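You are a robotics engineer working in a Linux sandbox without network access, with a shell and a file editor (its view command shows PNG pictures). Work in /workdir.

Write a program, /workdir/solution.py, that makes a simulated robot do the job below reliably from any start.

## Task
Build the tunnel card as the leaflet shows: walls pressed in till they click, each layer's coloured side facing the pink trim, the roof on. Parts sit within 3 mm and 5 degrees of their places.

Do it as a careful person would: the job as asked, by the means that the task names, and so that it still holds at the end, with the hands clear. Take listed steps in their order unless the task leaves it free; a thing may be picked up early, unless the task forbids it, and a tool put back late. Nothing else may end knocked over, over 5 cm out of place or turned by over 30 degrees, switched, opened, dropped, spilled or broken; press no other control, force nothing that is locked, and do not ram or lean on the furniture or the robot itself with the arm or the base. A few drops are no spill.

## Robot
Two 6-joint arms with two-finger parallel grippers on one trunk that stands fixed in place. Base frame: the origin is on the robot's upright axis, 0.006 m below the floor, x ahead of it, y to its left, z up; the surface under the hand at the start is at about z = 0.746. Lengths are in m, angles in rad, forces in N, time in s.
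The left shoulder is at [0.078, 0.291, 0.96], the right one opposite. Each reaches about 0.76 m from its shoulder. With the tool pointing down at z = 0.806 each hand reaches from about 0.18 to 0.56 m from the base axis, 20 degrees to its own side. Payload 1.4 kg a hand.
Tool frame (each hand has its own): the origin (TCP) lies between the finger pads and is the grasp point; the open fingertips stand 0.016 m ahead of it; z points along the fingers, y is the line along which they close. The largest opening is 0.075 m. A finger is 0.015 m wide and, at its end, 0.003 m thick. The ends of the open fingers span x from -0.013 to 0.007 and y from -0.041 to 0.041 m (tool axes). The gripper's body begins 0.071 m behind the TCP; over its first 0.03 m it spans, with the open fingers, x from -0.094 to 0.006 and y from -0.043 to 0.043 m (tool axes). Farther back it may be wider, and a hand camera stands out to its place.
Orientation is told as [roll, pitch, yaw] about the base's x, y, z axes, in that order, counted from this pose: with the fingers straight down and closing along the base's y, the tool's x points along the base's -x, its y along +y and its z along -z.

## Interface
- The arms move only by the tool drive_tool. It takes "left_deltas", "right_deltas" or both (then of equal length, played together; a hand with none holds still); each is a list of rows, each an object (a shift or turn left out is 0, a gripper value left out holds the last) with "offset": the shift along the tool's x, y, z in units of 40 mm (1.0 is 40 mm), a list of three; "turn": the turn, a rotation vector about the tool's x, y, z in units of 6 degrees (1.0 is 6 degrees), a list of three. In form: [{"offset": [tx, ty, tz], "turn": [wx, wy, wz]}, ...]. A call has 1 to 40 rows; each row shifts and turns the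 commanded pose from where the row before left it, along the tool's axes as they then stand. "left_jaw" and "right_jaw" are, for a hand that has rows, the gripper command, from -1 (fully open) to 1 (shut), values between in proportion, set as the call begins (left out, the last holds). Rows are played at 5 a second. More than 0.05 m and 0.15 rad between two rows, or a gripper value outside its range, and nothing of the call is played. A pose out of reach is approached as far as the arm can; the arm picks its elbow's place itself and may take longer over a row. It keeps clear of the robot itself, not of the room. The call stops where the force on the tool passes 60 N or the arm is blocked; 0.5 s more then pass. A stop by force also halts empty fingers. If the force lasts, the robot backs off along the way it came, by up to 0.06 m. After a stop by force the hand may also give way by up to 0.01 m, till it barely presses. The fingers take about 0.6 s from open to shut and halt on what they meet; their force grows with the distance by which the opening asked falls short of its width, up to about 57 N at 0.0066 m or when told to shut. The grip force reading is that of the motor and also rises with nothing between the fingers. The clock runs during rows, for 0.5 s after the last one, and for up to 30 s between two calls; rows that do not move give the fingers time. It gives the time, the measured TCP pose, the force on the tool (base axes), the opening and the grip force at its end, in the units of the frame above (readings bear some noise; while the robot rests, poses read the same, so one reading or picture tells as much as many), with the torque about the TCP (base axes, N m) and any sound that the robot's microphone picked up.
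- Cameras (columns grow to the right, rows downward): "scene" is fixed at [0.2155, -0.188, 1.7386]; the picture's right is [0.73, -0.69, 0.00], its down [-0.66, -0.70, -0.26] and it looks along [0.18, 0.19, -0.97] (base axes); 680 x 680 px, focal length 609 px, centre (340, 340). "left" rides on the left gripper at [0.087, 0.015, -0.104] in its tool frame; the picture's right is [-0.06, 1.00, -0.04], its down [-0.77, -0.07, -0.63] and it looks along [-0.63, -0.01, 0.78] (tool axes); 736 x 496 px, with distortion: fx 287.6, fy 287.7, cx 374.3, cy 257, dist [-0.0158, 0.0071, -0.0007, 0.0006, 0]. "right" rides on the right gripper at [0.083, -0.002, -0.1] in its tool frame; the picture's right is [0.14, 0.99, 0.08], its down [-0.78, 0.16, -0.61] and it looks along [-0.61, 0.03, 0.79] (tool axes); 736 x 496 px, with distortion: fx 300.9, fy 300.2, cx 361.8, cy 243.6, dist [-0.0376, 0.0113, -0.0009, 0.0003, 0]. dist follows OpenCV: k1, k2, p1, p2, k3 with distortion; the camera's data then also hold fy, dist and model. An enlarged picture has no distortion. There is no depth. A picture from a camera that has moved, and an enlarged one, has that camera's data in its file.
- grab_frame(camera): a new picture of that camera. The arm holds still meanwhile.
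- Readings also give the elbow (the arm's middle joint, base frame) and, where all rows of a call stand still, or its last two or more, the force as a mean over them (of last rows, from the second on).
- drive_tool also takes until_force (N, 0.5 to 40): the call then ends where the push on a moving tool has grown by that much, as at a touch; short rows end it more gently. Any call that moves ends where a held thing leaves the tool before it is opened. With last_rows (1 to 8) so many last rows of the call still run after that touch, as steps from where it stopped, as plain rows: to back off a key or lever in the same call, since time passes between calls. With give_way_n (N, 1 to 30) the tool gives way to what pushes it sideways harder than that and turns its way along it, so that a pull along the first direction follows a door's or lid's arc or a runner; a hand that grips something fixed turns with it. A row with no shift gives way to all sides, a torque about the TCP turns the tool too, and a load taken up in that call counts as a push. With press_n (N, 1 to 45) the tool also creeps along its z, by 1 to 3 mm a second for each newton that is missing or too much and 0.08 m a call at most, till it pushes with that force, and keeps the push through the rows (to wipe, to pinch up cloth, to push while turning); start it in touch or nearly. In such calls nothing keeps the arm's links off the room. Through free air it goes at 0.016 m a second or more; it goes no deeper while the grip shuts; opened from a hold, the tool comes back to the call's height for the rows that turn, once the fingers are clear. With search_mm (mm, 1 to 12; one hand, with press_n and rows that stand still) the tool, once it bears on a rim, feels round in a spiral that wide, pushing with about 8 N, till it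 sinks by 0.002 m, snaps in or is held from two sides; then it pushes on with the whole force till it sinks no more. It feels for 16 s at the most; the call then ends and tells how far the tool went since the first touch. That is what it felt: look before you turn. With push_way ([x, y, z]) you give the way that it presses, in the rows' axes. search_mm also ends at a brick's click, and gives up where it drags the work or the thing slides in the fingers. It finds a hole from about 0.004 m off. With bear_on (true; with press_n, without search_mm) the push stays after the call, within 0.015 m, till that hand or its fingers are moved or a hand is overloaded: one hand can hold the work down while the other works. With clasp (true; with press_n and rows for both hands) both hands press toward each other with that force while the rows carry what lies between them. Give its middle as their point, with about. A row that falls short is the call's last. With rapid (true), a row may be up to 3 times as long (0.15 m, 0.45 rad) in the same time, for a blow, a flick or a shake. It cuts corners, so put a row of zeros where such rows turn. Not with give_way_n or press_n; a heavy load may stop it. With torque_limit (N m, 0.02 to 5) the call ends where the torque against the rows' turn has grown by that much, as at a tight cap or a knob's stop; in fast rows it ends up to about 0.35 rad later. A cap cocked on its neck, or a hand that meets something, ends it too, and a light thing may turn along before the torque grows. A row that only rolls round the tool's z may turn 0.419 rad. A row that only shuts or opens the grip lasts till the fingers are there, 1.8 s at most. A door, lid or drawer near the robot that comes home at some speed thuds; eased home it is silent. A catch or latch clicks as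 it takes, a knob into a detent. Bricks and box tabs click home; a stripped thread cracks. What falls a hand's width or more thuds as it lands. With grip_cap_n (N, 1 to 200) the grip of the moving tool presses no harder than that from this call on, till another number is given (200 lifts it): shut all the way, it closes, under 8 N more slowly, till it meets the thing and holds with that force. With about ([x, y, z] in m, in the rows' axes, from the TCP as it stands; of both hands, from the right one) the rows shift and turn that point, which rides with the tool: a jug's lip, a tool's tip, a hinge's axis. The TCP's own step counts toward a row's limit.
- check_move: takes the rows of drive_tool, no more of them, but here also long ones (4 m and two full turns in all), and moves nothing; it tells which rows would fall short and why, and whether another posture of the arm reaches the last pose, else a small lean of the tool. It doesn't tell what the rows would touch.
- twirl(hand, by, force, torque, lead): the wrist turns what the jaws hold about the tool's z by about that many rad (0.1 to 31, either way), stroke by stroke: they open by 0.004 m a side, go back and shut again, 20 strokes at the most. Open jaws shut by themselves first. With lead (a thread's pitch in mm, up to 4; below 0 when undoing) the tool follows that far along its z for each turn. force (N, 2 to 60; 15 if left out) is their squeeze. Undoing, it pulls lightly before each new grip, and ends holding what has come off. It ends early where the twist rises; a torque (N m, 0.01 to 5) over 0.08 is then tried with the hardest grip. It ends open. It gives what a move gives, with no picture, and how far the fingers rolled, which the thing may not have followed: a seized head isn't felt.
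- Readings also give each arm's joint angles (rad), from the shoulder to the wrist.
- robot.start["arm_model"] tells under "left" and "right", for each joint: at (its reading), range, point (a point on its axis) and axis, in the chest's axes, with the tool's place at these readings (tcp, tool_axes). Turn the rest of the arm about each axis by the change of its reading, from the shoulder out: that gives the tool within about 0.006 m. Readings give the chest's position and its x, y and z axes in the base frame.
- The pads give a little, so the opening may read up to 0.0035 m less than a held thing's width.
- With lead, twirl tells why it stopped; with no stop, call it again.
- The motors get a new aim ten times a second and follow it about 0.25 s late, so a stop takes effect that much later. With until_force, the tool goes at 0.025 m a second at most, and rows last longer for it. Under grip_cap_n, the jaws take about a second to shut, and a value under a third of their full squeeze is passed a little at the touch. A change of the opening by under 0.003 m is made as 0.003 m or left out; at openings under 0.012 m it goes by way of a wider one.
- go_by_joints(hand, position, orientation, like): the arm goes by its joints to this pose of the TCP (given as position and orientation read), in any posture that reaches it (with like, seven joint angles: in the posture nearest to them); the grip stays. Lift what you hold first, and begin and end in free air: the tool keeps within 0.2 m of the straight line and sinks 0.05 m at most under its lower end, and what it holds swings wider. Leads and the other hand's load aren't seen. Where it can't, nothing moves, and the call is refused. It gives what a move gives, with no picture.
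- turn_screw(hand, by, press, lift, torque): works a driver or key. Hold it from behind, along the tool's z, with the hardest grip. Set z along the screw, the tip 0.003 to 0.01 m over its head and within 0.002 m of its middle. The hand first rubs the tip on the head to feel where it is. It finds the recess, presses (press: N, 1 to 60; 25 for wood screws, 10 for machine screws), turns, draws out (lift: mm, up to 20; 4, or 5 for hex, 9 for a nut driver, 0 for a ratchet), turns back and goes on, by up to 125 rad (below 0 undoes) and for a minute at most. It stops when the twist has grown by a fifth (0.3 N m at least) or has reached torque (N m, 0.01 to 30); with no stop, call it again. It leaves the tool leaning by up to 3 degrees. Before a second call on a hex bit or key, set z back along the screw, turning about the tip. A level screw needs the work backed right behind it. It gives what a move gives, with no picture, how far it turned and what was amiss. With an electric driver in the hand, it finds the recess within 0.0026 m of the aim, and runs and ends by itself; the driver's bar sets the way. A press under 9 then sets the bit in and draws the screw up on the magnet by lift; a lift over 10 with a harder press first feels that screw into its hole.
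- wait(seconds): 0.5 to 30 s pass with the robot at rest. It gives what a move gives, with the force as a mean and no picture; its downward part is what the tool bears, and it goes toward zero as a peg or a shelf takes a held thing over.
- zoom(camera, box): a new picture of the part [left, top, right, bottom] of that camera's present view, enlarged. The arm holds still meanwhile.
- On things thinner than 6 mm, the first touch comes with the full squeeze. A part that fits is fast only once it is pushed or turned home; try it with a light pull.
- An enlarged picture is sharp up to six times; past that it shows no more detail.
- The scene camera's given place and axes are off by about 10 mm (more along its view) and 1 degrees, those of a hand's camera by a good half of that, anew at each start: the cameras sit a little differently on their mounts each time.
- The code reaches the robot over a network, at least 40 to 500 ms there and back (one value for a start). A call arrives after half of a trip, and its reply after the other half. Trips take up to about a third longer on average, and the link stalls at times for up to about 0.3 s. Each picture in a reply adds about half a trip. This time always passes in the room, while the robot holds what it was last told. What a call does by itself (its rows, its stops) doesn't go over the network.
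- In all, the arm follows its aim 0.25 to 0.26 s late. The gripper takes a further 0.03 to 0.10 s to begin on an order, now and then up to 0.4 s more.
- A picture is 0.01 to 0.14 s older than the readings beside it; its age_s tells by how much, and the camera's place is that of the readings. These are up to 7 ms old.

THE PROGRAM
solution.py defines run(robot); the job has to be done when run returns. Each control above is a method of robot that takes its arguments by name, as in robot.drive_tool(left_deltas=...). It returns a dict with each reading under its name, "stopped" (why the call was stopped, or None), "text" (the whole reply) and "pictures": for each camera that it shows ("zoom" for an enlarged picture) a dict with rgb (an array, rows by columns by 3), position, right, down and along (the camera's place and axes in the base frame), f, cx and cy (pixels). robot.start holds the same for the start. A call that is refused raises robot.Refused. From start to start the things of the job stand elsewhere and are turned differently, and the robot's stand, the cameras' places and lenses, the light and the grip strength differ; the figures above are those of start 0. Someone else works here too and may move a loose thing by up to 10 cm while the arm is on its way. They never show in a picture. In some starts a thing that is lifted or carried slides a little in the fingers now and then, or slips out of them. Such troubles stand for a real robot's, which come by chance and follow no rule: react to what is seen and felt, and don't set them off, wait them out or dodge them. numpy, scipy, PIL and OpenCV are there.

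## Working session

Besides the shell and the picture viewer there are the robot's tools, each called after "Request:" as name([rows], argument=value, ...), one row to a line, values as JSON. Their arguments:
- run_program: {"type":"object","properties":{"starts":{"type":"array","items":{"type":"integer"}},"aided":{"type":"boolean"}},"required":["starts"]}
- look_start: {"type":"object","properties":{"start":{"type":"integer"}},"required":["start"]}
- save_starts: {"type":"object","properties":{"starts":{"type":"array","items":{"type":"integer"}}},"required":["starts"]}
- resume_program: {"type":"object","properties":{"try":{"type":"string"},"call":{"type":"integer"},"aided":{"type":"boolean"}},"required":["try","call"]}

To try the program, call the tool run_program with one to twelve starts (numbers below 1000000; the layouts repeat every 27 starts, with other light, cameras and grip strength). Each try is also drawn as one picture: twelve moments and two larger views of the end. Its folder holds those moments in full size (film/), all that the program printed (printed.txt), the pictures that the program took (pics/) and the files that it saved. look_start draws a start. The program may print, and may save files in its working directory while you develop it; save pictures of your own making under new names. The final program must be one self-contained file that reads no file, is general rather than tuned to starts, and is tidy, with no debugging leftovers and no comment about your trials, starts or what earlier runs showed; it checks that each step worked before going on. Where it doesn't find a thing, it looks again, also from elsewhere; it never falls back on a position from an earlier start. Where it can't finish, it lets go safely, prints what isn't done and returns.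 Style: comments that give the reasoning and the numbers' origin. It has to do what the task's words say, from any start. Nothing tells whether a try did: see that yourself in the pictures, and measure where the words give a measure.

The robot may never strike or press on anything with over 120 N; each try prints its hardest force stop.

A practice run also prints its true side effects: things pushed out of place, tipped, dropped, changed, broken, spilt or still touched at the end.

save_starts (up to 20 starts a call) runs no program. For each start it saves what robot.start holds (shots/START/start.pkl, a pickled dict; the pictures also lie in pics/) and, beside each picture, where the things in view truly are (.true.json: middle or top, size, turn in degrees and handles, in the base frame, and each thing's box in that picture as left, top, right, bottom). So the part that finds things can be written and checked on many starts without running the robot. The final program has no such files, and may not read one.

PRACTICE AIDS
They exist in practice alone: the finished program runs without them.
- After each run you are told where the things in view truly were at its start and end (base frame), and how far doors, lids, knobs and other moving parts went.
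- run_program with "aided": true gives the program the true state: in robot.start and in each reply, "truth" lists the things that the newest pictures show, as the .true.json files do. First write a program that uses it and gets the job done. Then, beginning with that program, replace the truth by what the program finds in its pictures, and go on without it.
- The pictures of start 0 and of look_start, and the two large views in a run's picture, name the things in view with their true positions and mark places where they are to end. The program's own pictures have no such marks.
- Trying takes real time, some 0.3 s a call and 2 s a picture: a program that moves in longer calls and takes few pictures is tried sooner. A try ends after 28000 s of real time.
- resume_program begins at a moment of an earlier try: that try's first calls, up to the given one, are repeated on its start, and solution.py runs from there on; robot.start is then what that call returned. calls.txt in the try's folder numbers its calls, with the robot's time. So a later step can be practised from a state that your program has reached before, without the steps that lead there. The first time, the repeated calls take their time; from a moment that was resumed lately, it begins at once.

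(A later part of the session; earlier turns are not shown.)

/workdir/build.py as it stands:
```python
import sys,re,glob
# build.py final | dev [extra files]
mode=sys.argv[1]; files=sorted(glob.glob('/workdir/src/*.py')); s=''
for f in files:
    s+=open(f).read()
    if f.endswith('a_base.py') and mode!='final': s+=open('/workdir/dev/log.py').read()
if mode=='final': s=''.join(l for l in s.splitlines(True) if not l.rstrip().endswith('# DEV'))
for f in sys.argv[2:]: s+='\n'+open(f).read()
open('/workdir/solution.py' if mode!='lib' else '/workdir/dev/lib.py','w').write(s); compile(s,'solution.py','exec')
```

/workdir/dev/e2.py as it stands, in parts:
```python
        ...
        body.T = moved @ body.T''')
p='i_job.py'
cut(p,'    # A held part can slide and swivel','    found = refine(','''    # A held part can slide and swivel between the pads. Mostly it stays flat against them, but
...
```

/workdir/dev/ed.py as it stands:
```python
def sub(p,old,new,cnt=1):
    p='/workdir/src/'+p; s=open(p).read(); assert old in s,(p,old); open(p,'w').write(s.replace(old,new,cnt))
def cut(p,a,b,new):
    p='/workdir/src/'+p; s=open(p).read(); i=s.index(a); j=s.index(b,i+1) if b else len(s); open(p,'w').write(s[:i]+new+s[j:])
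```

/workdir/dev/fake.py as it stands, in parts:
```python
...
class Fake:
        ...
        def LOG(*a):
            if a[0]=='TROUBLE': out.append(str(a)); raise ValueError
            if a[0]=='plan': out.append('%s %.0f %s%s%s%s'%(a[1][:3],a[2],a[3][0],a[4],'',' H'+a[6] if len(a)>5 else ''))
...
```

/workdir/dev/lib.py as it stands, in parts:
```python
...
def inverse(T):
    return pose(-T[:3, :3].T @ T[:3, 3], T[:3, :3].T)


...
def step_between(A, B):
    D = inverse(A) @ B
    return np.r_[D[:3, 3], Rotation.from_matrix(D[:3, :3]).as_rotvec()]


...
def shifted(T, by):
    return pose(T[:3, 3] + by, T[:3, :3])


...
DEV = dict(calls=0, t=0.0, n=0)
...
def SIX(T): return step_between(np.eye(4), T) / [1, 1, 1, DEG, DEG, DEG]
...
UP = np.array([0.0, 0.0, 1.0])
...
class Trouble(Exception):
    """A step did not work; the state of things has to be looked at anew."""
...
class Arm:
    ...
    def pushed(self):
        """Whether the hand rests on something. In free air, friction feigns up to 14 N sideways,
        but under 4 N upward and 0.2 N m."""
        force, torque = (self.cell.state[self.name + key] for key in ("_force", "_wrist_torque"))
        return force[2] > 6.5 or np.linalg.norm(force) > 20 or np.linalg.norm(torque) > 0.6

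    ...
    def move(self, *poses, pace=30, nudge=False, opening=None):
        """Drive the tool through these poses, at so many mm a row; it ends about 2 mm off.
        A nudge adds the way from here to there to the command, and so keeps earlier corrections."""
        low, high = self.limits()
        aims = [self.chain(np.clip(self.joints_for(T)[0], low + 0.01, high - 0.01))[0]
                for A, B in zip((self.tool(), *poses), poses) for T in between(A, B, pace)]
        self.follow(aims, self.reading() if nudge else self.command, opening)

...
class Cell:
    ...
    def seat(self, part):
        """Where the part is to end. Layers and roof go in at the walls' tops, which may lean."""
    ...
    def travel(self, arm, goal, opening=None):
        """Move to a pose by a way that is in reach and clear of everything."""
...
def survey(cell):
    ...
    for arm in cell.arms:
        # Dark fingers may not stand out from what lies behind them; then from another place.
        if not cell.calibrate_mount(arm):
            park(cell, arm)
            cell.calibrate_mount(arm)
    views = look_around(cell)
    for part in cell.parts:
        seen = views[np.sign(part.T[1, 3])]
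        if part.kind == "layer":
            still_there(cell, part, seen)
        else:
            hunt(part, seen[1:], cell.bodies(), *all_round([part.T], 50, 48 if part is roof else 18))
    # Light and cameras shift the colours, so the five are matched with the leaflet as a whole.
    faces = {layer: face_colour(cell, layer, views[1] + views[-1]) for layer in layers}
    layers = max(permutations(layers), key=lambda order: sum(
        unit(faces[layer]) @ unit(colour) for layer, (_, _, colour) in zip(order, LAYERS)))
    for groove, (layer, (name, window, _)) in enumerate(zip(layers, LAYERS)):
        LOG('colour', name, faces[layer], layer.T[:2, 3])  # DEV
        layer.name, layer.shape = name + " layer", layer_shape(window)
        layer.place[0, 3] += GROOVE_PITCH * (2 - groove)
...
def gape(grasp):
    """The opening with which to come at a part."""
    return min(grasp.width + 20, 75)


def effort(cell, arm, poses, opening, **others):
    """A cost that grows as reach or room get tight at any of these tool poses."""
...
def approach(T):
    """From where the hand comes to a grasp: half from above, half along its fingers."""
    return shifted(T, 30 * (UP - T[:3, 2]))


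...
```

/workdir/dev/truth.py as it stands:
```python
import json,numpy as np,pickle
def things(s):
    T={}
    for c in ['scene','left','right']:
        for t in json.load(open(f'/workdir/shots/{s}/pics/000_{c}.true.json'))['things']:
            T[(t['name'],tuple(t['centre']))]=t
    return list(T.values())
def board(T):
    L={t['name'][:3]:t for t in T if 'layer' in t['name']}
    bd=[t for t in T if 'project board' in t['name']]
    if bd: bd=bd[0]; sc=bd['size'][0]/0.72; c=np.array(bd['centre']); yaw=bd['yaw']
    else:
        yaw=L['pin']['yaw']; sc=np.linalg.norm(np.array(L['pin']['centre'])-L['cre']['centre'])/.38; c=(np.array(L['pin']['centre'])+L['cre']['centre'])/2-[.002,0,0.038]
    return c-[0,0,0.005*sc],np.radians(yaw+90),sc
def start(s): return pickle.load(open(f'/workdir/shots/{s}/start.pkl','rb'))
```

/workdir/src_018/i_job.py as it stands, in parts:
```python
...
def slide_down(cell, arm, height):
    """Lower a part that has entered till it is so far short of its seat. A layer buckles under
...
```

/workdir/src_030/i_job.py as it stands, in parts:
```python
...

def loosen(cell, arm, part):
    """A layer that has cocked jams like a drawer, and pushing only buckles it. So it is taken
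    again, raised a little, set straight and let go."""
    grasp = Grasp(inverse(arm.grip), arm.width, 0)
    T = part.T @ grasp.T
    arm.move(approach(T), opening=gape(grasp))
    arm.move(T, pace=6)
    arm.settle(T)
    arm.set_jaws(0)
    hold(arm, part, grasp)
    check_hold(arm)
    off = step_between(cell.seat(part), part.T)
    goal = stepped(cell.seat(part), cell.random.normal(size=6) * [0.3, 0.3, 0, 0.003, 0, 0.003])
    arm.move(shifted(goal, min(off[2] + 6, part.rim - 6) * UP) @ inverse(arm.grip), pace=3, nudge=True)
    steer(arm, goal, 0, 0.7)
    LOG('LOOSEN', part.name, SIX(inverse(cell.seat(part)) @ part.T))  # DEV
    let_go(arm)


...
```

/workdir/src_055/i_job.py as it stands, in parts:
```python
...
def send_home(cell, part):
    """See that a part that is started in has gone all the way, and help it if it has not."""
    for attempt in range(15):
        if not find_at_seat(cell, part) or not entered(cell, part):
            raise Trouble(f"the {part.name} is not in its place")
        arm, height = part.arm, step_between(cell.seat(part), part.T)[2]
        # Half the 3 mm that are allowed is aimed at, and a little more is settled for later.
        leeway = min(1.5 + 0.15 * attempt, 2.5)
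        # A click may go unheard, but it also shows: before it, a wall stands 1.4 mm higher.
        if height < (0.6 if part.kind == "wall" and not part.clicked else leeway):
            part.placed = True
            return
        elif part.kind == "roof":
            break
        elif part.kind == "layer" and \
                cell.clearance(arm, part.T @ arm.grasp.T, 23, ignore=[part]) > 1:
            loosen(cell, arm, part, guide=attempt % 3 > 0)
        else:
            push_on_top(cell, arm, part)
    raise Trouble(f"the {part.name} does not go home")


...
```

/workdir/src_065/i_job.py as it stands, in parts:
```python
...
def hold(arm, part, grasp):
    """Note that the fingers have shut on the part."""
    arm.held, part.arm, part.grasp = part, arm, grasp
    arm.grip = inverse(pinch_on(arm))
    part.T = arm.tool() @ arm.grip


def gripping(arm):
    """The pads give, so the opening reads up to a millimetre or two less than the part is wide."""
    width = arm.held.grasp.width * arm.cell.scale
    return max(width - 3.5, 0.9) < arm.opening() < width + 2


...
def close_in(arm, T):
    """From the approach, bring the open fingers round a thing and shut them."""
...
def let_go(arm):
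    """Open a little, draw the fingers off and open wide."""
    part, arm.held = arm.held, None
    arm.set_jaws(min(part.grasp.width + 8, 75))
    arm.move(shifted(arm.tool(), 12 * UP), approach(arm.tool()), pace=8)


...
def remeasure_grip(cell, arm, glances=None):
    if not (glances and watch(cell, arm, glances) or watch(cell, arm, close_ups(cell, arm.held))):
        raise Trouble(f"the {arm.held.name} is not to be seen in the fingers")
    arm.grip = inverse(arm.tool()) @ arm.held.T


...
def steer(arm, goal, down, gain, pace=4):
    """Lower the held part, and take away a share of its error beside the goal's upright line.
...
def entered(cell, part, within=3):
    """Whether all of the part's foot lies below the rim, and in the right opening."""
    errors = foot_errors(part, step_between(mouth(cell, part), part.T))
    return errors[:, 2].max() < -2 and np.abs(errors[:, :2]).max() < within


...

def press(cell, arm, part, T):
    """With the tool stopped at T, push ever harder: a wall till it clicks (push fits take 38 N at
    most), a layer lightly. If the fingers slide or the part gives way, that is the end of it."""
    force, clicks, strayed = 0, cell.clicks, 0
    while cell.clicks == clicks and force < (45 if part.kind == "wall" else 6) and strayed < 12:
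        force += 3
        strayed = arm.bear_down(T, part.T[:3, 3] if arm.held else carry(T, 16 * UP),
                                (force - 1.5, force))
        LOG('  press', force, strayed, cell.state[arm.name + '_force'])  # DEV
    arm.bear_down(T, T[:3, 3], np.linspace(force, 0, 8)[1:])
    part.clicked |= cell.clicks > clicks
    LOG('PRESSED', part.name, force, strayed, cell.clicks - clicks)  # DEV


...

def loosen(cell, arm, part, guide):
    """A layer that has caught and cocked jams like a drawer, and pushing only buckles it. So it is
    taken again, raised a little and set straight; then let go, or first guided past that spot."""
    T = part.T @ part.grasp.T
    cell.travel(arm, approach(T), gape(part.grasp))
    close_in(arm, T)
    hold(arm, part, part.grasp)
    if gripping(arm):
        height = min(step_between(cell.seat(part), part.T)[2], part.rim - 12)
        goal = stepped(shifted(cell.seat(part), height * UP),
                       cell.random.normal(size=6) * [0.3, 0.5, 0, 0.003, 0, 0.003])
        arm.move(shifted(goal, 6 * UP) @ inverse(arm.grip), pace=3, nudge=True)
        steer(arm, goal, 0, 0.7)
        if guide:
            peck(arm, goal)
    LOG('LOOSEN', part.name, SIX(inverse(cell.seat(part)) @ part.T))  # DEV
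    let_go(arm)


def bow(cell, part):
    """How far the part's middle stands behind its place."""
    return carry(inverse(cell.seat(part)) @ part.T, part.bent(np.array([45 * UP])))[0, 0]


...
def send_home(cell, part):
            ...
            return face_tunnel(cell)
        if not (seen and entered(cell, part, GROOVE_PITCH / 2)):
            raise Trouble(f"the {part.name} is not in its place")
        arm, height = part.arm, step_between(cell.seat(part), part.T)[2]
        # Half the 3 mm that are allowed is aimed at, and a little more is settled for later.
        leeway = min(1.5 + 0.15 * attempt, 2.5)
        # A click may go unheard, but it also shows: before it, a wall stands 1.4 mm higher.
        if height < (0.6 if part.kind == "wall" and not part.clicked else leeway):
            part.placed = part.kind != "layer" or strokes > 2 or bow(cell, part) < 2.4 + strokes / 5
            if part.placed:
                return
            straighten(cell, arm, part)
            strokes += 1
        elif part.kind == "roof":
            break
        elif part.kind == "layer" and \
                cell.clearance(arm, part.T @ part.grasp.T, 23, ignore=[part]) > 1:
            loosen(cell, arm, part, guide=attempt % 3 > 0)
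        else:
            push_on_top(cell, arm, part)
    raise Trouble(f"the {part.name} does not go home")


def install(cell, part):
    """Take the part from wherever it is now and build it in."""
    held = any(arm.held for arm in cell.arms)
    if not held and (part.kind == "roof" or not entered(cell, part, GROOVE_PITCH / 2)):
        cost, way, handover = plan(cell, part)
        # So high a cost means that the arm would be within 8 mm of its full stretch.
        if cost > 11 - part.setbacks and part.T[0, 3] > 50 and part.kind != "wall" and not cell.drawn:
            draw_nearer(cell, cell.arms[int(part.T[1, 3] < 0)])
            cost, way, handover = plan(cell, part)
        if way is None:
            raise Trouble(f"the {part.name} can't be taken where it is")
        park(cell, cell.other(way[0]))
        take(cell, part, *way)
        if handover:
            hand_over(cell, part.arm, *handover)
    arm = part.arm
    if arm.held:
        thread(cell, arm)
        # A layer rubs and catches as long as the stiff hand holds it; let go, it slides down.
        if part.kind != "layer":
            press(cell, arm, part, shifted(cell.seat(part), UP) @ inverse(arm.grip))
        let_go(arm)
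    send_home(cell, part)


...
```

```bash
cd /workdir && grep -E "PASS|PROFILE|PLACED" runs/04[2-4]*/log.txt | cut -d: -f2- | tr -s ' ' | cut -c1-230
```

```text
203 309s PLACED teal layer 0.853 [-0.26 0.84 36.01 1. 0.18 0.19] base [-0.47 -0.87 0.18]
205 309s PROFILE [[ 0.64 0.7 0.48 0.44 0.52 0.55 0.37]
209 319s PASS 0 0 ok 80:0.1,-0.5,0.7 79:0.3,-0.3,-0.1 76:0.1,-0.3,0.4 74:0.6,0.5,0.2 72:0.2,-0.4,1.2 69:0.3,-0.9,0.7 66:0.3,0.3,0.8 65:0.1,0.6,0.2 62:0.6,-0.1,0.8
218 330s PASS 0 -1.5 ok 78:-1.0,-1.0,0.7 76:-1.5,-1.5,0.6 75:-1.1,-1.3,0.1 73:-0.2,-0.9,0.8 70:-0.4,-1.1,0.8 68:0.2,-2.0,1.2 64:0.7,-2.0,0.2
223 336s PASS 0 1.5 caught 85 84:1.3,0.8,1.1 83:2.0,-0.7,1.7 82:4.3,-0.6,2.8
226 340s PASS -1.2 0 caught 84 80:-5.9,-0.9,3.9
229 343s PASS 1.2 0 caught 84 80:5.8,-0.6,3.6
232 346s PASS 0 0 caught 83 79:0.2,1.7,3.4
235 350s PASS 0 -1.5 caught 83 80:-0.3,-0.4,3.3
238 353s PASS 0 1.5 caught 80 77:-0.7,1.0,2.5
242 358s PASS -1.2 0 caught 80 78:-3.0,1.2,2.0 77:-2.1,0.3,2.3
245 362s PASS 1.2 0 caught 87 84:3.2,-0.3,3.0
248 365s PASS 0 0 caught 87 83:1.2,-1.3,4.3
251 368s PASS 0 -1.5 caught 84 80:0.2,-2.3,4.0
254 372s PASS 0 1.5 caught 84 80:-1.5,1.1,4.3
257 375s PASS -1.2 0 caught 83 80:1.6,0.5,3.4
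260 379s PASS 1.2 0 caught 83 80:0.8,0.0,3.2
267 384s PLACED teal layer 0.789 [-0.38 1.38 80.3 4.24 0.63 0.15] base [-1.02 3.81 1.49]
269 384s PROFILE [[ 0.38 0.36 0.5 0.44 0.4 0. 0. ]
210 319s PASS -0.7 ok 88:-0.7,1.5 85:-0.5,1.0 83:-1.3,1.2 82:-0.8,1.2 80:-0.9,1.3 76:-0.6,1.5 73:-0.4,1.1 68:-0.4,0.0 65:-0.1,0.1
216 326s PASS -0.7 caught 89 x3.0 89:-0.7,0.3 88:-1.2,0.9
230 342s PASS -0.7 ok 88:1.2,0.8 88:0.6,1.2 83:-0.7,0.2 79:-0.5,0.1 77:0.1,-0.2 75:-0.7,-0.2 72:-1.8,-0.2 70:-1.3,0.1 68:-0.8,-0.3 63:-0.6,-0.7
237 350s PASS -0.7 caught 85 x3.9 85:-0.9,0.6 85:-0.4,0.0 84:-1.2,0.9
250 364s PASS -0.7 caught 72 x2.8 85:-1.9,-0.1 84:-1.4,0.7 82:-0.9,0.8 79:-1.6,0.9 76:-0.8,0.9 71:-0.8,0.5 71:-0.8,0.9 70:-0.8,1.6 70:-1.3,2.4
262 379s PASS -0.7 ok 82:1.1,0.5 80:0.9,0.3 78:0.1,0.2 75:-0.6,0.3 73:-0.3,-0.1 69:-1.0,-0.3 68:-0.5,0.0 65:-1.3,-0.2
276 395s PASS -0.7 ok 84:-0.9,-0.2 84:-1.2,-0.1 82:-1.0,0.7 80:-1.1,0.8 76:-0.8,-0.3 73:-1.2,0.1 70:-1.2,0.4 70:-0.8,0.2 66:0.0,1.4 65:-0.4,0.9
282 402s PASS -0.7 caught 86 x2.6 86:-0.4,-0.0 86:-0.1,0.1
295 418s PASS 0 ok 85:0.9,0.6 85:0.7,1.0 82:-0.9,0.7 79:-0.3,0.5 77:-1.0,1.3 74:-0.5,0.6 73:-0.3,0.4 68:-0.1,0.9 64:-0.5,0.0
309 434s PASS 0 ok 87:0.1,-0.4 86:0.5,0.6 84:0.0,0.5 80:-0.3,-0.3 79:-0.0,0.4 75:1.0,-0.1 74:0.6,0.2 71:0.9,0.5 68:0.4,0.6 66:0.5,1.1
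323 451s PASS 0 ok 86:-0.7,0.1 84:-1.1,-0.3 82:-1.3,-0.4 80:-0.5,0.2 78:0.3,-0.1 76:0.1,0.5 73:0.1,0.9 71:0.2,0.1 69:-0.6,0.1 65:0.4,-0.1
330 459s PASS 0 caught 84 x3.3 84:-0.8,-0.6 84:-1.0,-0.1 83:-1.0,0.2
337 468s PASS 0 caught 84 x2.9 83:1.0,0.5 83:-0.1,0.4 82:-0.4,1.7
350 483s PASS 0 ok 84:1.9,0.8 82:1.5,1.1 79:-0.3,1.0 77:-0.5,1.3 74:-0.0,0.6 71:-0.7,0.7 68:-0.4,0.2 66:-0.2,0.4 63:0.7,0.7
365 500s PASS 0 ok 87:0.9,-0.2 85:0.1,-0.5 82:0.2,0.4 80:-0.0,0.4 78:0.3,-0.2 76:0.1,-0.3 71:-0.8,-0.5 70:-0.5,-0.3 68:-0.5,-0.3 66:-0.5,-0.5 63:-1.9,-0.2
378 516s PASS 0 ok 87:-0.4,-0.2 85:0.6,-0.0 82:-0.2,0.1 80:0.3,0.3 76:0.6,-0.3 74:-0.5,-0.2 73:-0.2,0.3 70:-0.1,0.2 64:0.5,-0.9
393 535s PASS -0.7 ok 90:-0.2,-0.2 87:-0.4,-0.2 85:-0.2,0.7 82:-0.6,0.1 76:-0.5,-0.9 76:-1.4,-0.2 73:-0.4,-0.3 71:-0.3,-0.7 67:-1.0,-1.3 67:-1.4,-0.4 65:-1.6,-0.8
398 541s PASS -0.7 caught 88 x2.8 87:0.5,1.0
412 557s PASS -0.7 ok 84:0.2,-0.1 80:0.0,-1.0 79:-0.7,-1.1 77:-0.6,-0.4 74:-1.5,-1.0 72:-1.1,-0.3 70:-0.6,-0.2 68:-0.6,-0.6 67:-0.7,-0.6 64:-1.7,-0.5
418 564s PASS 0.7 caught 84 x3.2 85:0.2,-0.2 83:0.4,0.1
431 580s PASS 0.7 ok 83:1.7,-0.6 82:2.0,0.3 79:1.9,0.3 77:1.2,0.6 75:1.1,1.0 72:2.3,0.0 70:0.5,0.8 67:0.6,0.8 66:0.9,1.1
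445 597s PASS 0.7 caught 67 x4.4 86:-1.0,-0.2 82:-0.6,-0.0 79:0.3,0.0 77:0.7,0.3 75:0.6,-0.7 72:0.7,-0.4 72:0.6,0.0 69:0.5,0.4 67:0.4,0.2 66:0.2,1.0
454 607s PASS 0.7 caught 78 x3.6 86:1.7,-0.5 84:1.4,-0.6 81:1.0,0.1 81:1.0,0.5 78:1.1,0.5
466 620s PASS 0.7 ok 83:1.1,0.2 82:0.7,0.6 79:0.7,0.0 75:0.7,-1.4 74:0.4,-0.1 71:0.3,-0.1 66:0.5,-1.7 66:-0.0,-1.1
472 625s PLACED teal layer 0.926 [ 0.62 0.38 0.11 -0.3 -0.33 -0. ] base [5.62 9.37 3.01]
474 625s PROFILE [[ 0.83 0.86 0.88 0.89 0.88 0.55 0.55]
```

```bash
cd /workdir/dev && export OMP_NUM_THREADS=1 && cat ed.py && cat > e.py <<'E'
from ed import *
sub('i_job.py','''def press(cell, arm, part, T):''','''def slide_down(cell, arm):
    """Guide a layer down its grooves for as far as the hand has room: dropped from the top, it
    can land bowed or knock a wall loose. Where it catches, it is raised and lined up anew."""
    part = arm.held
    height = next((h for h in range(20, 50, 3) if 6 > effort(
        cell, arm, [shifted(cell.seat(part), h * UP) @ inverse(arm.grip)], 11, ignore=[part])), 52)
    for attempt in range(6):
        hold(arm, part, part.grasp)
        goal = shifted(cell.seat(part), height * UP)
        off, lag = step_between(goal, part.T), 0
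        trace = []  # DEV
        while lag < 3.5 and not arm.pushed():
            if off[2] < 2:
                LOG('SLID', part.name, attempt, height, *trace)  # DEV
                return
            before, off = off, steer(arm, goal, 3, 0.4)
            lag = 0.8 * lag + off[2] - before[2] + 3
            trace.append('%.0f:%.1f,%.1f,%.1f' % (off[2] + height, off[0], off[1], lag))  # DEV
            if abs(off[0]) > max(2.3, abs(before[0])):
                break
        LOG('CAUGHT', part.name, attempt, cell.state[arm.name + '_force'], *trace)  # DEV
        steer(arm, goal, max(-lag - 3, off[2] + height - part.rim - lag + 5), 0.7)
        remeasure_grip(cell, arm)
        if not entered(cell, part):
            raise Trouble(f"the {part.name} has come out of its grooves")


def press(cell, arm, part, T):''')
cut('i_job.py','def loosen(','def bow(','''def loosen(cell, arm, part):
    """A layer that has caught and cocked jams like a drawer, and pushing only buckles it. So it is
    taken again, raised a little, set straight and guided past that spot."""
    T = part.T @ part.grasp.T
    cell.travel(arm, approach(T), gape(part.grasp))
    close_in(arm, T)
    hold(arm, part, part.grasp)
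    if gripping(arm):
        height = min(step_between(cell.seat(part), part.T)[2], part.rim - 12)
        arm.move(shifted(cell.seat(part), (height + 6) * UP) @ inverse(arm.grip), pace=3, nudge=True)
        slide_down(cell, arm)
    LOG('LOOSEN', part.name, SIX(inverse(cell.seat(part)) @ part.T))  # DEV
    let_go(arm)


''')
sub('i_job.py','loosen(cell, arm, part, guide=attempt % 3 > 0)','loosen(cell, arm, part)')
sub('i_job.py','''        # A layer rubs and catches as long as the stiff hand holds it; let go, it slides down.
        if part.kind != "layer":
''','''        if part.kind == "layer":
            slide_down(cell, arm)
        else:
''')
sub('i_job.py','''part.placed = part.kind != "layer" or strokes > 2 or bow(cell, part) < 2.4 + strokes / 5''','''part.placed = True''')
E
python3 e.py && cd .. && python3 build.py lib && cd dev && timeout 500 python3 fake.py 0 5 14 16 2>&1 | tail -30; grep -h -E "SLID|CAUGHT" log.txt | tail -20 | cut -c1-60; cat sum.py
```

```text
def sub(p,old,new,cnt=1):
    p='/workdir/src/'+p; s=open(p).read(); assert old in s,(p,old); open(p,'w').write(s.replace(old,new,cnt))
def cut(p,a,b,new):
    p='/workdir/src/'+p; s=open(p).read(); i=s.index(a); j=s.index(b,i+1) if b else len(s); open(p,'w').write(s[:i]+new+s[j:])
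The tunnel card is built.
0 11s 288 lef 4 l(-2 t20); rig 3 r(-2 t10); ora 5 r(0 t42 R); pur 12 r(-51 t58 R); pur 5 l(0 t50 L); tea 4 r(0 t42 R); pin 4 r(0 t26 R); cre 4 l(0 t42 L); roo 7 r(0 13|t32 R)
The tunnel card is built.
5 11s 264 lef 4 l(-2 t15); rig 3 r(-2 t0); ora 4 r(0 t18 R); pur 5 l(0 t50 L); tea 4 r(0 t26 R); pin 4 r(0 t18 R); cre 4 l(0 t42 L); roo 5 r(0 13|t0 R)
The tunnel card is built.
14 13s 282 lef 6 l(-2 t35); rig 4 r(-2 t15); ora 7 r(-17 t38 L flip); pur 7 l(0 t58 L); tea 5 r(0 t50 R); pin 5 r(0 t22 L flip); cre 5 l(0 t58 L); roo 9 r(-60 13|t0 L)
The tunnel card is built.
16 13s 279 lef 7 l(-2 t45); rig 4 r(-2 t15); ora 7 r(-17 t38 L flip); pur 13 r(-51 t66 R); tea 5 r(0 t50 R); pin 6 r(0 t22 L flip); cre 6 l(17 t66 L); roo 9 r(-20 13|t16 L flip)
# sum.py 018 : one block per start
import sys,glob,re
for d in sorted(glob.glob('/workdir/runs/%s*'%(sys.argv[1].replace('_','_start'))),key=lambda d:int(d.split('start')[1])):
    out=[]
    try: L=open(d+'/log.txt').read().split('\n')
    except FileNotFoundError: continue
    for l in L:
        w=l.replace('[',' ').replace(']',' ').split()
        if len(w)<4: continue
        n=w[3][:3]
        if w[2]=='IN': out.append(n+':'+w[-1])
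        elif w[2]=='CAUGHT': out.append('caught%.0f'%float(w[-1]))
        elif w[2]=='TROUBLE': out.append('!%s<%s>'%(w[0],' '.join(w[4:11])))
        elif w[2]=='wide': out.append('wide%s(%s)'%(w[0],w[4]))
        elif w[2]=='watch':
            i=w.index('slid'); v=[float(x) for x in w[i+1:i+7]]; f=float(w[i-7])
            if sum(x*x for x in v[:3])>7 or max(map(abs,v[3:]))>1.5 or f<.66: out.append('w%s(%.2f %s)'%(w[0],f,' '.join('%.0f'%x for x in v)))
        elif w[2]=='PLACED':
            i=w.index('base'); f=float(w[i-7]); v=[float(x) for x in w[i-6:i]]
            if f<.66 or max(map(abs,v))>1.2: out.append('p%s(%.2f %s)'%(w[0],f,' '.join('%.1f'%x for x in v)))
        elif w[2]=='PRESSED': out.append('P%s/%.0f/%s'%(w[-3],float(w[-2]),w[-1]))
        elif w[2]=='LOOSEN': out.append('loosen')
        elif w[2]=='Traceback': out.append('EXC'+w[0])
        elif 'thud' in l: out.append('thud'+w[0])
    print(d.split('start')[1],*out)grep: log.txt: No such file or directory
```

```bash
cd /workdir/dev && export OMP_NUM_THREADS=1 && cat fake.py | cut -c1-220 | tail -32; sed -i "s/elif w\[2\]=='CAUGHT': .*/elif w[2]=='CAUGHT': out.append('c'+w[-1].split(':')[0])\n        elif w[2]=='SLID': out.append('s'+w[6])/" sum.py
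```

```text
        return dict(s.st,stopped=None,text='heard: snap')
def make(n,dx=0,dy=0):
    st=truth.start(n); T=truth.things(n); c,yaw,sc=truth.board(T); rb=Fake(st); cell=Cell(rb); cell.scale=sc; cell.stand=inverse(pose(c*1000+(dx,dy,0),UP*yaw))
    cell.glance=lambda a,**k:type("V",(),dict(sure=True)); cell.calibrate_mount=lambda a:True
    def hunt(part,*a):
        for t in T:
            p=carry(inverse(pose(c*1000,UP*yaw)),np.array(t['centre'])*1000)/sc
            if part.kind in t['name'] and 'tunnel' in t['name']+'tunnel'*('grooved' in t['name']) and p[1]*part.T[1,3]>0:
                part.T=pose((p[0],p[1],part.T[2,3]),UP*((t['yaw']*DEG-yaw+np.pi)%np.pi-np.pi/2))
        return 1
    lib.hunt=hunt; return rb,cell
import collections
lib.still_there=lambda *a:True; lib.watch=lambda *a:1; lib.face_colour=lambda c,l,v:np.array(lib.LAYERS[[2,4,1,0,3][lib.LAYER_STANDS.index(tuple(l.T[:2,3]))]][2]); lib.close_ups=lambda *a:0; lib.find_at_seat=lambda c,p:(
_take=lib.take
def take(cell,part,arm,grasp,*a): cell.robot.width=grasp.width*cell.scale; return _take(cell,part,arm,grasp,*a)
lib.take=take
_ho=lib.hand_over
def ho(cell,giver,place,grasp): cell.robot.width=grasp.width*cell.scale; return _ho(cell,giver,place,grasp)
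lib.hand_over=ho
_dn=lib.draw_nearer
def dn(cell,arm): cell.robot.width=31; return _dn(cell,arm)
lib.draw_nearer=dn
if __name__=='__main__':
    for n in map(int,sys.argv[1:]):
        out=[]
        def LOG(*a):
            if a[0]=='TROUBLE': out.append(str(a)); raise ValueError
            if a[0]=='plan': out.append('%s %.0f %s%s%s%s'%(a[1][:3],a[2],a[3][0],a[4],'',' H'+a[6] if len(a)>5 else ''))
        lib.LOG=LOG; rb,cell=make(n); t=time.time()
        try: lib.build(cell)
        except Exception as e: out.append('FAIL '+repr(e)+' @'+' '.join(f.name for f in traceback.extract_tb(e.__traceback__)))
        print(n,'%.0fs'%(time.time()-t),rb.n,'; '.join(out).replace('to-90','L').replace('to90','R').replace(' to0','').replace(' to-0','').replace('(0 ','(').replace(' 81|',' ').replace(' 0 86|',' '),flush=True)
```

```bash
cd /workdir/dev && export OMP_NUM_THREADS=1 && sed -i "s/            if a\[0\]=='plan'/            if a[0]=='SLID': out.append('s%d'%a[3])\n            if a[0]=='plan'/" fake.py && timeout 500 python3 fake.py 0 5 14 16 19 20 2>&1 | grep -v built; cd ..; python3 build.py dev
```

```text
0 11s 288 lef 4 l(-2 t20); rig 3 r(-2 t10); ora 5 r(0 t42 R); s20; pur 12 r(-51 t58 R); pur 5 l(0 t50 L); s26; tea 4 r(0 t42 R); s29; pin 4 r(0 t26 R); s29; cre 4 l(0 t42 L); s29; roo 7 r(0 13|t32 R)
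5 10s 264 lef 4 l(-2 t15); rig 3 r(-2 t0); ora 4 r(0 t18 R); s20; pur 5 l(0 t50 L); s26; tea 4 r(0 t26 R); s29; pin 4 r(0 t18 R); s29; cre 4 l(0 t42 L); s29; roo 5 r(0 13|t0 R)
14 13s 282 lef 6 l(-2 t35); rig 4 r(-2 t15); ora 7 r(-17 t38 L flip); s32; pur 7 l(0 t58 L); s38; tea 5 r(0 t50 R); s26; pin 5 r(0 t22 L flip); s32; cre 5 l(0 t58 L); s26; roo 9 r(-60 13|t0 L)
16 14s 279 lef 7 l(-2 t45); rig 4 r(-2 t15); ora 7 r(-17 t38 L flip); s32; pur 13 r(-51 t66 R); s52; tea 5 r(0 t50 R); s26; pin 6 r(0 t22 L flip); s29; cre 6 l(17 t66 L); s23; roo 9 r(-20 13|t16 L flip)
19 10s 265 lef 4 l(-2 t10); rig 3 r(-2 t5); ora 4 r(0 t34 R); s20; pur 4 l(0 t42 L); s26; tea 4 r(0 t34 R); s29; pin 4 r(0 t18 R); s29; cre 4 l(0 t34 L); s29; roo 6 r(0 13|t24 R)
20 11s 286 lef 5 l(-2 t25); rig 4 r(-2 t10); ora 6 r(0 t30 L flip); s26; pur 6 l(0 t58 L); s32; tea 5 r(0 t50 R); s26; pin 5 r(0 t22 L flip); s29; cre 5 l(0 t50 L); s26; roo 18 r(-13 -62 18|t40); roo 8 r(0 13|t24 R)
```

Request:
run_program(starts=[108,120,121,124,127,128,131,132,133,134], aided=true)

```text
start 108: the program ran to its end; ended at 601 s after 426 calls; force stops 0; side effects: none; picture: runs/070_start108/film.png
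truly, at the start (base frame, m): orange sky layer middle [0.38, -0.215, 0.797], turned -94.0 degrees; purple hill layer middle [0.57, 0.143, 0.79], turned -94.0 degrees; teal tree layer middle [0.4, 0.155, 0.793], turned -94.0 degrees; pink tulip layer middle [0.461, -0.22, 0.796], turned -94.0 degrees; cream window layer middle [0.483, 0.149, 0.798], turned -94.0 degrees; tunnel card roof middle [0.549, -0.272, 0.767], turned 83.0 degrees; white grooved wall middle [0.511, 0.269, 0.805], turned 86.0 degrees; white grooved wall middle [0.409, -0.339, 0.805], turned 86.0 degrees; tunnel card base middle [0.472, -0.036, 0.76], turned -94.0 degrees; blue project board middle [0.47, -0.035, 0.759], turned -94.0 degrees
truly, at the end (base frame, m): orange sky layer middle [0.495, -0.04, 0.809], turned -95.0 degrees; purple hill layer middle [0.486, -0.039, 0.802], turned -95.0 degrees; teal tree layer middle [0.476, -0.039, 0.804], turned -95.0 degrees; pink tulip layer middle [0.467, -0.038, 0.808], turned -95.0 degrees; cream window layer middle [0.458, -0.037, 0.81], turned -95.0 degrees; tunnel card roof middle [0.476, -0.039, 0.86], turned 85.0 degrees; white grooved wall middle [0.481, 0.023, 0.809], turned 85.0 degrees; white grooved wall middle [0.471, -0.1, 0.809], turned 85.0 degrees; tunnel card base middle [0.469, -0.038, 0.76], turned -95.0 degrees; blue project board middle [0.47, -0.035, 0.759], turned -94.0 degrees
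The tunnel card is built.

start 120: the program ran to its end; ended at 684 s after 454 calls; force stops 0; side effects: none; picture: runs/070_start120/film.png
truly, at the start (base frame, m): orange sky layer middle [0.361, -0.2, 0.791], turned -96.0 degrees; purple hill layer middle [0.561, 0.148, 0.784], turned -96.0 degrees; teal tree layer middle [0.393, 0.165, 0.786], turned -96.0 degrees; pink tulip layer middle [0.444, -0.208, 0.79], turned -96.0 degrees; cream window layer middle [0.473, 0.157, 0.792], turned -95.0 degrees; tunnel card roof middle [0.537, -0.25, 0.761], turned 73.0 degrees; white grooved wall middle [0.506, 0.274, 0.798], turned 84.0 degrees; white grooved wall middle [0.373, -0.322, 0.798], turned 83.0 degrees; tunnel card base middle [0.459, -0.026, 0.754], turned -96.0 degrees; blue project board middle [0.457, -0.025, 0.753], turned -96.0 degrees
truly, at the end (base frame, m): orange sky layer middle [0.484, -0.034, 0.802], turned -96.0 degrees; purple hill layer middle [0.474, -0.033, 0.795], turned -96.0 degrees; teal tree layer middle [0.466, -0.032, 0.798], turned -96.0 degrees; pink tulip layer middle [0.456, -0.03, 0.801], turned -96.0 degrees; cream window layer middle [0.447, -0.029, 0.803], turned -97.0 degrees; tunnel card roof middle [0.465, -0.031, 0.853], turned 84.0 degrees; white grooved wall middle [0.472, 0.028, 0.802], turned 83.0 degrees; white grooved wall middle [0.458, -0.092, 0.802], turned 83.0 degrees; tunnel card base middle [0.458, -0.031, 0.754], turned -96.0 degrees; blue project board middle [0.457, -0.025, 0.753], turned -96.0 degrees
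The tunnel card is built.

start 121: the program ran to its end; ended at 661 s after 477 calls; force stops 0; side effects: none; picture: runs/070_start121/film.png
truly, at the start (base frame, m): orange sky layer middle [0.307, -0.314, 0.8], turned -94.0 degrees; purple hill layer middle [0.5, 0.045, 0.793], turned -94.0 degrees; teal tree layer middle [0.329, 0.057, 0.795], turned -94.0 degrees; pink tulip layer middle [0.39, -0.32, 0.799], turned -94.0 degrees; cream window layer middle [0.412, 0.051, 0.801], turned -94.0 degrees; tunnel card roof middle [0.459, -0.375, 0.769], turned 69.0 degrees; white grooved wall middle [0.44, 0.171, 0.807], turned 86.0 degrees; white grooved wall middle [0.342, -0.412, 0.807], turned 82.0 degrees; tunnel card base middle [0.4, -0.135, 0.762], turned -94.0 degrees; blue project board middle [0.399, -0.134, 0.761], turned -94.0 degrees; beech feed block middle [0.369, 0.649, 0.774], turned -87.0 degrees; black bearing clamp middle [0.4, 0.729, 0.756], turned -91.0 degrees; tunnel card leaflet middle [0.693, -0.119, 0.881], turned -93.0 degrees; silver bearing block middle [0.404, 0.779, 0.767], turned -94.0 degrees; parts rest middle [0.535, 0.714, 0.76], turned -94.0 degrees
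truly, at the end (base frame, m): orange sky layer middle [0.425, -0.137, 0.812], turned -92.0 degrees; purple hill layer middle [0.416, -0.137, 0.804], turned -92.0 degrees; teal tree layer middle [0.407, -0.137, 0.807], turned -93.0 degrees; pink tulip layer middle [0.396, -0.137, 0.81], turned -92.0 degrees; cream window layer middle [0.387, -0.137, 0.812], turned -92.0 degrees; tunnel card roof middle [0.406, -0.136, 0.863], turned 88.0 degrees; white grooved wall middle [0.408, -0.075, 0.811], turned 88.0 degrees; white grooved wall middle [0.404, -0.199, 0.811], turned 88.0 degrees; tunnel card base middle [0.398, -0.137, 0.762], turned -92.0 degrees; blue project board middle [0.399, -0.134, 0.761], turned -94.0 degrees; beech feed block middle [0.369, 0.649, 0.774], turned -87.0 degrees
The tunnel card is built.

start 124: the program ran to its end; ended at 896 s after 479 calls; force stops 0; side effects: none; picture: runs/070_start124/film.png
truly, at the start (base frame, m): orange sky layer middle [0.435, -0.304, 0.802], turned -95.0 degrees; purple hill layer middle [0.631, 0.058, 0.794], turned -95.0 degrees; teal tree layer middle [0.459, 0.072, 0.797], turned -95.0 degrees; pink tulip layer middle [0.517, -0.31, 0.8], turned -95.0 degrees; cream window layer middle [0.541, 0.065, 0.802], turned -95.0 degrees; tunnel card roof middle [0.602, -0.372, 0.771], turned 105.0 degrees; white grooved wall middle [0.572, 0.187, 0.809], turned 85.0 degrees; white grooved wall middle [0.463, -0.43, 0.809], turned 85.0 degrees; beech feed block middle [0.492, 0.633, 0.776], turned -114.0 degrees
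truly, at the end (base frame, m): orange sky layer middle [0.505, -0.127, 0.813], turned -108.0 degrees; purple hill layer middle [0.496, -0.124, 0.806], turned -108.0 degrees; teal tree layer middle [0.487, -0.121, 0.809], turned -108.0 degrees; pink tulip layer middle [0.422, -0.131, 0.8], turned -103.0 degrees; cream window layer middle [0.51, 0.072, 0.802], turned -92.0 degrees; tunnel card roof middle [0.593, -0.361, 0.771], turned 108.0 degrees; white grooved wall middle [0.506, -0.062, 0.813], turned 71.0 degrees; white grooved wall middle [0.467, -0.181, 0.813], turned 72.0 degrees; tunnel card base middle [0.479, -0.119, 0.763], turned -108.0 degrees; blue project board middle [0.506, -0.116, 0.762], turned -92.0 degrees
Setback: the purple layer has come out of its grooves.
Setback: the pink layer has come out of its grooves.
Setback: the base is not to be seen.
Setback: the base is not to be seen.
Setback: the pink layer has come out of its grooves.
Setback: the base is not to be seen.
Not built in: pink layer, cream layer, roof

start 127: the program ran to its end; ended at 744 s after 506 calls; force stops 0; side effects: none; picture: runs/070_start127/film.png
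truly, at the start (base frame, m): orange sky layer middle [0.376, -0.235, 0.788], turned -85.0 degrees; purple hill layer middle [0.51, 0.158, 0.78], turned -85.0 degrees; teal tree layer middle [0.337, 0.143, 0.783], turned -85.0 degrees; pink tulip layer middle [0.46, -0.227, 0.786], turned -85.0 degrees; cream window layer middle [0.42, 0.15, 0.789], turned -85.0 degrees; tunnel card roof middle [0.552, -0.249, 0.757], turned -62.0 degrees; white grooved wall middle [0.43, 0.276, 0.795], turned 95.0 degrees; white grooved wall middle [0.426, -0.355, 0.795], turned 95.0 degrees; tunnel card base middle [0.44, -0.039, 0.749], turned -85.0 degrees; blue project board middle [0.438, -0.039, 0.748], turned -85.0 degrees
truly, at the end (base frame, m): orange sky layer middle [0.467, -0.036, 0.8], turned -85.0 degrees; purple hill layer middle [0.458, -0.037, 0.792], turned -85.0 degrees; teal tree layer middle [0.449, -0.038, 0.795], turned -85.0 degrees; pink tulip layer middle [0.438, -0.039, 0.798], turned -85.0 degrees; cream window layer middle [0.429, -0.04, 0.8], turned -85.0 degrees; tunnel card roof middle [0.449, -0.038, 0.852], turned 95.0 degrees; white grooved wall middle [0.443, 0.024, 0.799], turned 95.0 degrees; white grooved wall middle [0.454, -0.101, 0.799], turned 95.0 degrees; tunnel card base middle [0.44, -0.039, 0.749], turned -85.0 degrees; blue project board middle [0.438, -0.039, 0.748], turned -85.0 degrees
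The tunnel card is built.

start 128: the program ran to its end; ended at 767 s after 495 calls; force stops 0; side effects: none; picture: runs/070_start128/film.png
truly, at the start (base frame, m): orange sky layer middle [0.419, -0.248, 0.799], turned -87.0 degrees; purple hill layer middle [0.565, 0.135, 0.792], turned -87.0 degrees; teal tree layer middle [0.393, 0.125, 0.794], turned -87.0 degrees; pink tulip layer middle [0.503, -0.243, 0.798], turned -87.0 degrees; cream window layer middle [0.478, 0.13, 0.8], turned -87.0 degrees; tunnel card roof middle [0.593, -0.267, 0.769], turned -87.0 degrees; white grooved wall middle [0.489, 0.254, 0.807], turned 93.0 degrees; white grooved wall middle [0.466, -0.369, 0.807], turned 93.0 degrees; tunnel card base middle [0.489, -0.057, 0.761], turned -87.0 degrees; blue project board middle [0.487, -0.057, 0.76], turned -87.0 degrees
truly, at the end (base frame, m): orange sky layer middle [0.495, -0.056, 0.811], turned -89.0 degrees; purple hill layer middle [0.486, -0.056, 0.804], turned -89.0 degrees; teal tree layer middle [0.476, -0.057, 0.806], turned -89.0 degrees; pink tulip layer middle [0.466, -0.057, 0.81], turned -89.0 degrees; cream window layer middle [0.457, -0.057, 0.812], turned -89.0 degrees; tunnel card roof middle [0.476, -0.057, 0.862], turned -89.0 degrees; white grooved wall middle [0.475, 0.005, 0.811], turned 91.0 degrees; white grooved wall middle [0.477, -0.119, 0.811], turned 91.0 degrees; tunnel card base middle [0.468, -0.057, 0.761], turned -89.0 degrees; blue project board middle [0.467, -0.057, 0.76], turned -89.0 degrees
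Setback: the cream layer has come out of its grooves.
The tunnel card is built.

start 131: the program ran to its end; ended at 751 s after 477 calls; force stops 0; side effects: none; picture: runs/070_start131/film.png
truly, at the start (base frame, m): orange sky layer middle [0.37, -0.154, 0.781], turned -87.0 degrees; purple hill layer middle [0.514, 0.219, 0.774], turned -87.0 degrees; teal tree layer middle [0.346, 0.21, 0.777], turned -87.0 degrees; pink tulip layer middle [0.451, -0.15, 0.78], turned -87.0 degrees; cream window layer middle [0.428, 0.214, 0.782], turned -87.0 degrees; tunnel card roof middle [0.546, -0.182, 0.752], turned 92.0 degrees; white grooved wall middle [0.454, 0.336, 0.789], turned 92.0 degrees; white grooved wall middle [0.414, -0.272, 0.789], turned 93.0 degrees; tunnel card base middle [0.439, 0.032, 0.744], turned -87.0 degrees; blue project board middle [0.437, 0.032, 0.743], turned -87.0 degrees
truly, at the end (base frame, m): orange sky layer middle [0.465, 0.032, 0.793], turned -87.0 degrees; purple hill layer middle [0.455, 0.032, 0.786], turned -87.0 degrees; teal tree layer middle [0.447, 0.032, 0.788], turned -87.0 degrees; pink tulip layer middle [0.437, 0.031, 0.792], turned -87.0 degrees; cream window layer middle [0.428, 0.031, 0.794], turned -87.0 degrees; tunnel card roof middle [0.447, 0.031, 0.843], turned 93.0 degrees; white grooved wall middle [0.443, 0.092, 0.793], turned 93.0 degrees; white grooved wall middle [0.45, -0.029, 0.793], turned 93.0 degrees; tunnel card base middle [0.439, 0.031, 0.744], turned -87.0 degrees; blue project board middle [0.437, 0.032, 0.743], turned -87.0 degrees
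The tunnel card is built.

start 132: the program ran to its end; ended at 679 s after 438 calls; force stops 0; side effects: none; picture: runs/070_start132/film.png
truly, at the start (base frame, m): orange sky layer middle [0.414, -0.203, 0.8], turned -93.0 degrees; purple hill layer middle [0.602, 0.165, 0.792], turned -93.0 degrees; teal tree layer middle [0.429, 0.174, 0.795], turned -93.0 degrees; pink tulip layer middle [0.5, -0.207, 0.799], turned -93.0 degrees; cream window layer middle [0.511, 0.169, 0.801], turned -93.0 degrees; tunnel card roof middle [0.596, -0.242, 0.769], turned -139.0 degrees; white grooved wall middle [0.538, 0.292, 0.807], turned 87.0 degrees; white grooved wall middle [0.462, -0.302, 0.807], turned -87.0 degrees; tunnel card base middle [0.506, -0.019, 0.761], turned -93.0 degrees; blue project board middle [0.504, -0.019, 0.76], turned -93.0 degrees; beech feed block middle [0.462, 0.775, 0.774], turned -94.0 degrees
truly, at the end (base frame, m): orange sky layer middle [0.511, -0.018, 0.812], turned -90.0 degrees; purple hill layer middle [0.501, -0.017, 0.804], turned -90.0 degrees; teal tree layer middle [0.491, -0.017, 0.807], turned -90.0 degrees; pink tulip layer middle [0.482, -0.017, 0.81], turned -91.0 degrees; cream window layer middle [0.472, -0.017, 0.812], turned -90.0 degrees; tunnel card roof middle [0.491, -0.018, 0.863], turned -91.0 degrees; white grooved wall middle [0.492, 0.045, 0.811], turned 90.0 degrees; white grooved wall middle [0.491, -0.08, 0.811], turned -90.0 degrees; tunnel card base middle [0.483, -0.017, 0.761], turned -90.0 degrees; blue project board middle [0.482, -0.017, 0.76], turned -90.0 degrees
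The tunnel card is built.

start 133: the program ran to its end; ended at 731 s after 454 calls; force stops 0; side effects: none; picture: runs/070_start133/film.png
truly, at the start (base frame, m): orange sky layer middle [0.349, -0.226, 0.8], turned -90.0 degrees; purple hill layer middle [0.517, 0.152, 0.792], turned -90.0 degrees; teal tree layer middle [0.343, 0.153, 0.795], turned -90.0 degrees; pink tulip layer middle [0.432, -0.226, 0.798], turned -90.0 degrees; cream window layer middle [0.426, 0.152, 0.8], turned -90.0 degrees; tunnel card roof middle [0.521, -0.265, 0.769], turned 121.0 degrees; white grooved wall middle [0.457, 0.251, 0.807], turned 89.0 degrees; white grooved wall middle [0.387, -0.351, 0.807], turned 90.0 degrees; tunnel card base middle [0.429, -0.037, 0.761], turned -90.0 degrees; blue project board middle [0.427, -0.037, 0.76], turned -90.0 degrees
truly, at the end (base frame, m): orange sky layer middle [0.453, -0.038, 0.812], turned -89.0 degrees; purple hill layer middle [0.444, -0.039, 0.804], turned -89.0 degrees; teal tree layer middle [0.434, -0.039, 0.807], turned -88.0 degrees; pink tulip layer middle [0.424, -0.039, 0.81], turned -88.0 degrees; cream window layer middle [0.415, -0.039, 0.812], turned -88.0 degrees; tunnel card roof middle [0.434, -0.039, 0.864], turned -88.0 degrees; white grooved wall middle [0.432, 0.024, 0.811], turned 92.0 degrees; white grooved wall middle [0.436, -0.101, 0.811], turned 91.0 degrees; tunnel card base middle [0.426, -0.039, 0.761], turned -88.0 degrees; blue project board middle [0.427, -0.037, 0.76], turned -90.0 degrees
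Setback: the teal layer has come out of its grooves.
The tunnel card is built.

start 134: the program ran to its end; ended at 569 s after 437 calls; force stops 0; side effects: none; picture: runs/070_start134/film.png
truly, at the start (base frame, m): orange sky layer middle [0.446, -0.106, 0.796], turned -84.0 degrees; purple hill layer middle [0.564, 0.268, 0.789], turned -84.0 degrees; teal tree layer middle [0.4, 0.249, 0.792], turned -84.0 degrees; pink tulip layer middle [0.525, -0.097, 0.795], turned -84.0 degrees; cream window layer middle [0.481, 0.258, 0.797], turned -84.0 degrees; tunnel card roof middle [0.622, -0.123, 0.767], turned 65.0 degrees; white grooved wall middle [0.485, 0.377, 0.804], turned 96.0 degrees; white grooved wall middle [0.496, -0.219, 0.804], turned 96.0 degrees; beech feed block middle [0.364, 0.808, 0.773], turned -38.0 degrees
truly, at the end (base frame, m): orange sky layer middle [0.527, 0.084, 0.808], turned -83.0 degrees; purple hill layer middle [0.517, 0.083, 0.801], turned -83.0 degrees; teal tree layer middle [0.509, 0.082, 0.803], turned -83.0 degrees; pink tulip layer middle [0.499, 0.081, 0.806], turned -83.0 degrees; cream window layer middle [0.489, 0.08, 0.808], turned -83.0 degrees; tunnel card roof middle [0.508, 0.081, 0.857], turned 97.0 degrees; white grooved wall middle [0.501, 0.141, 0.807], turned 97.0 degrees; white grooved wall middle [0.515, 0.023, 0.807], turned 97.0 degrees; tunnel card base middle [0.5, 0.081, 0.76], turned -83.0 degrees; blue project board middle [0.5, 0.08, 0.759], turned -84.0 degrees
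The tunnel card is built.
```

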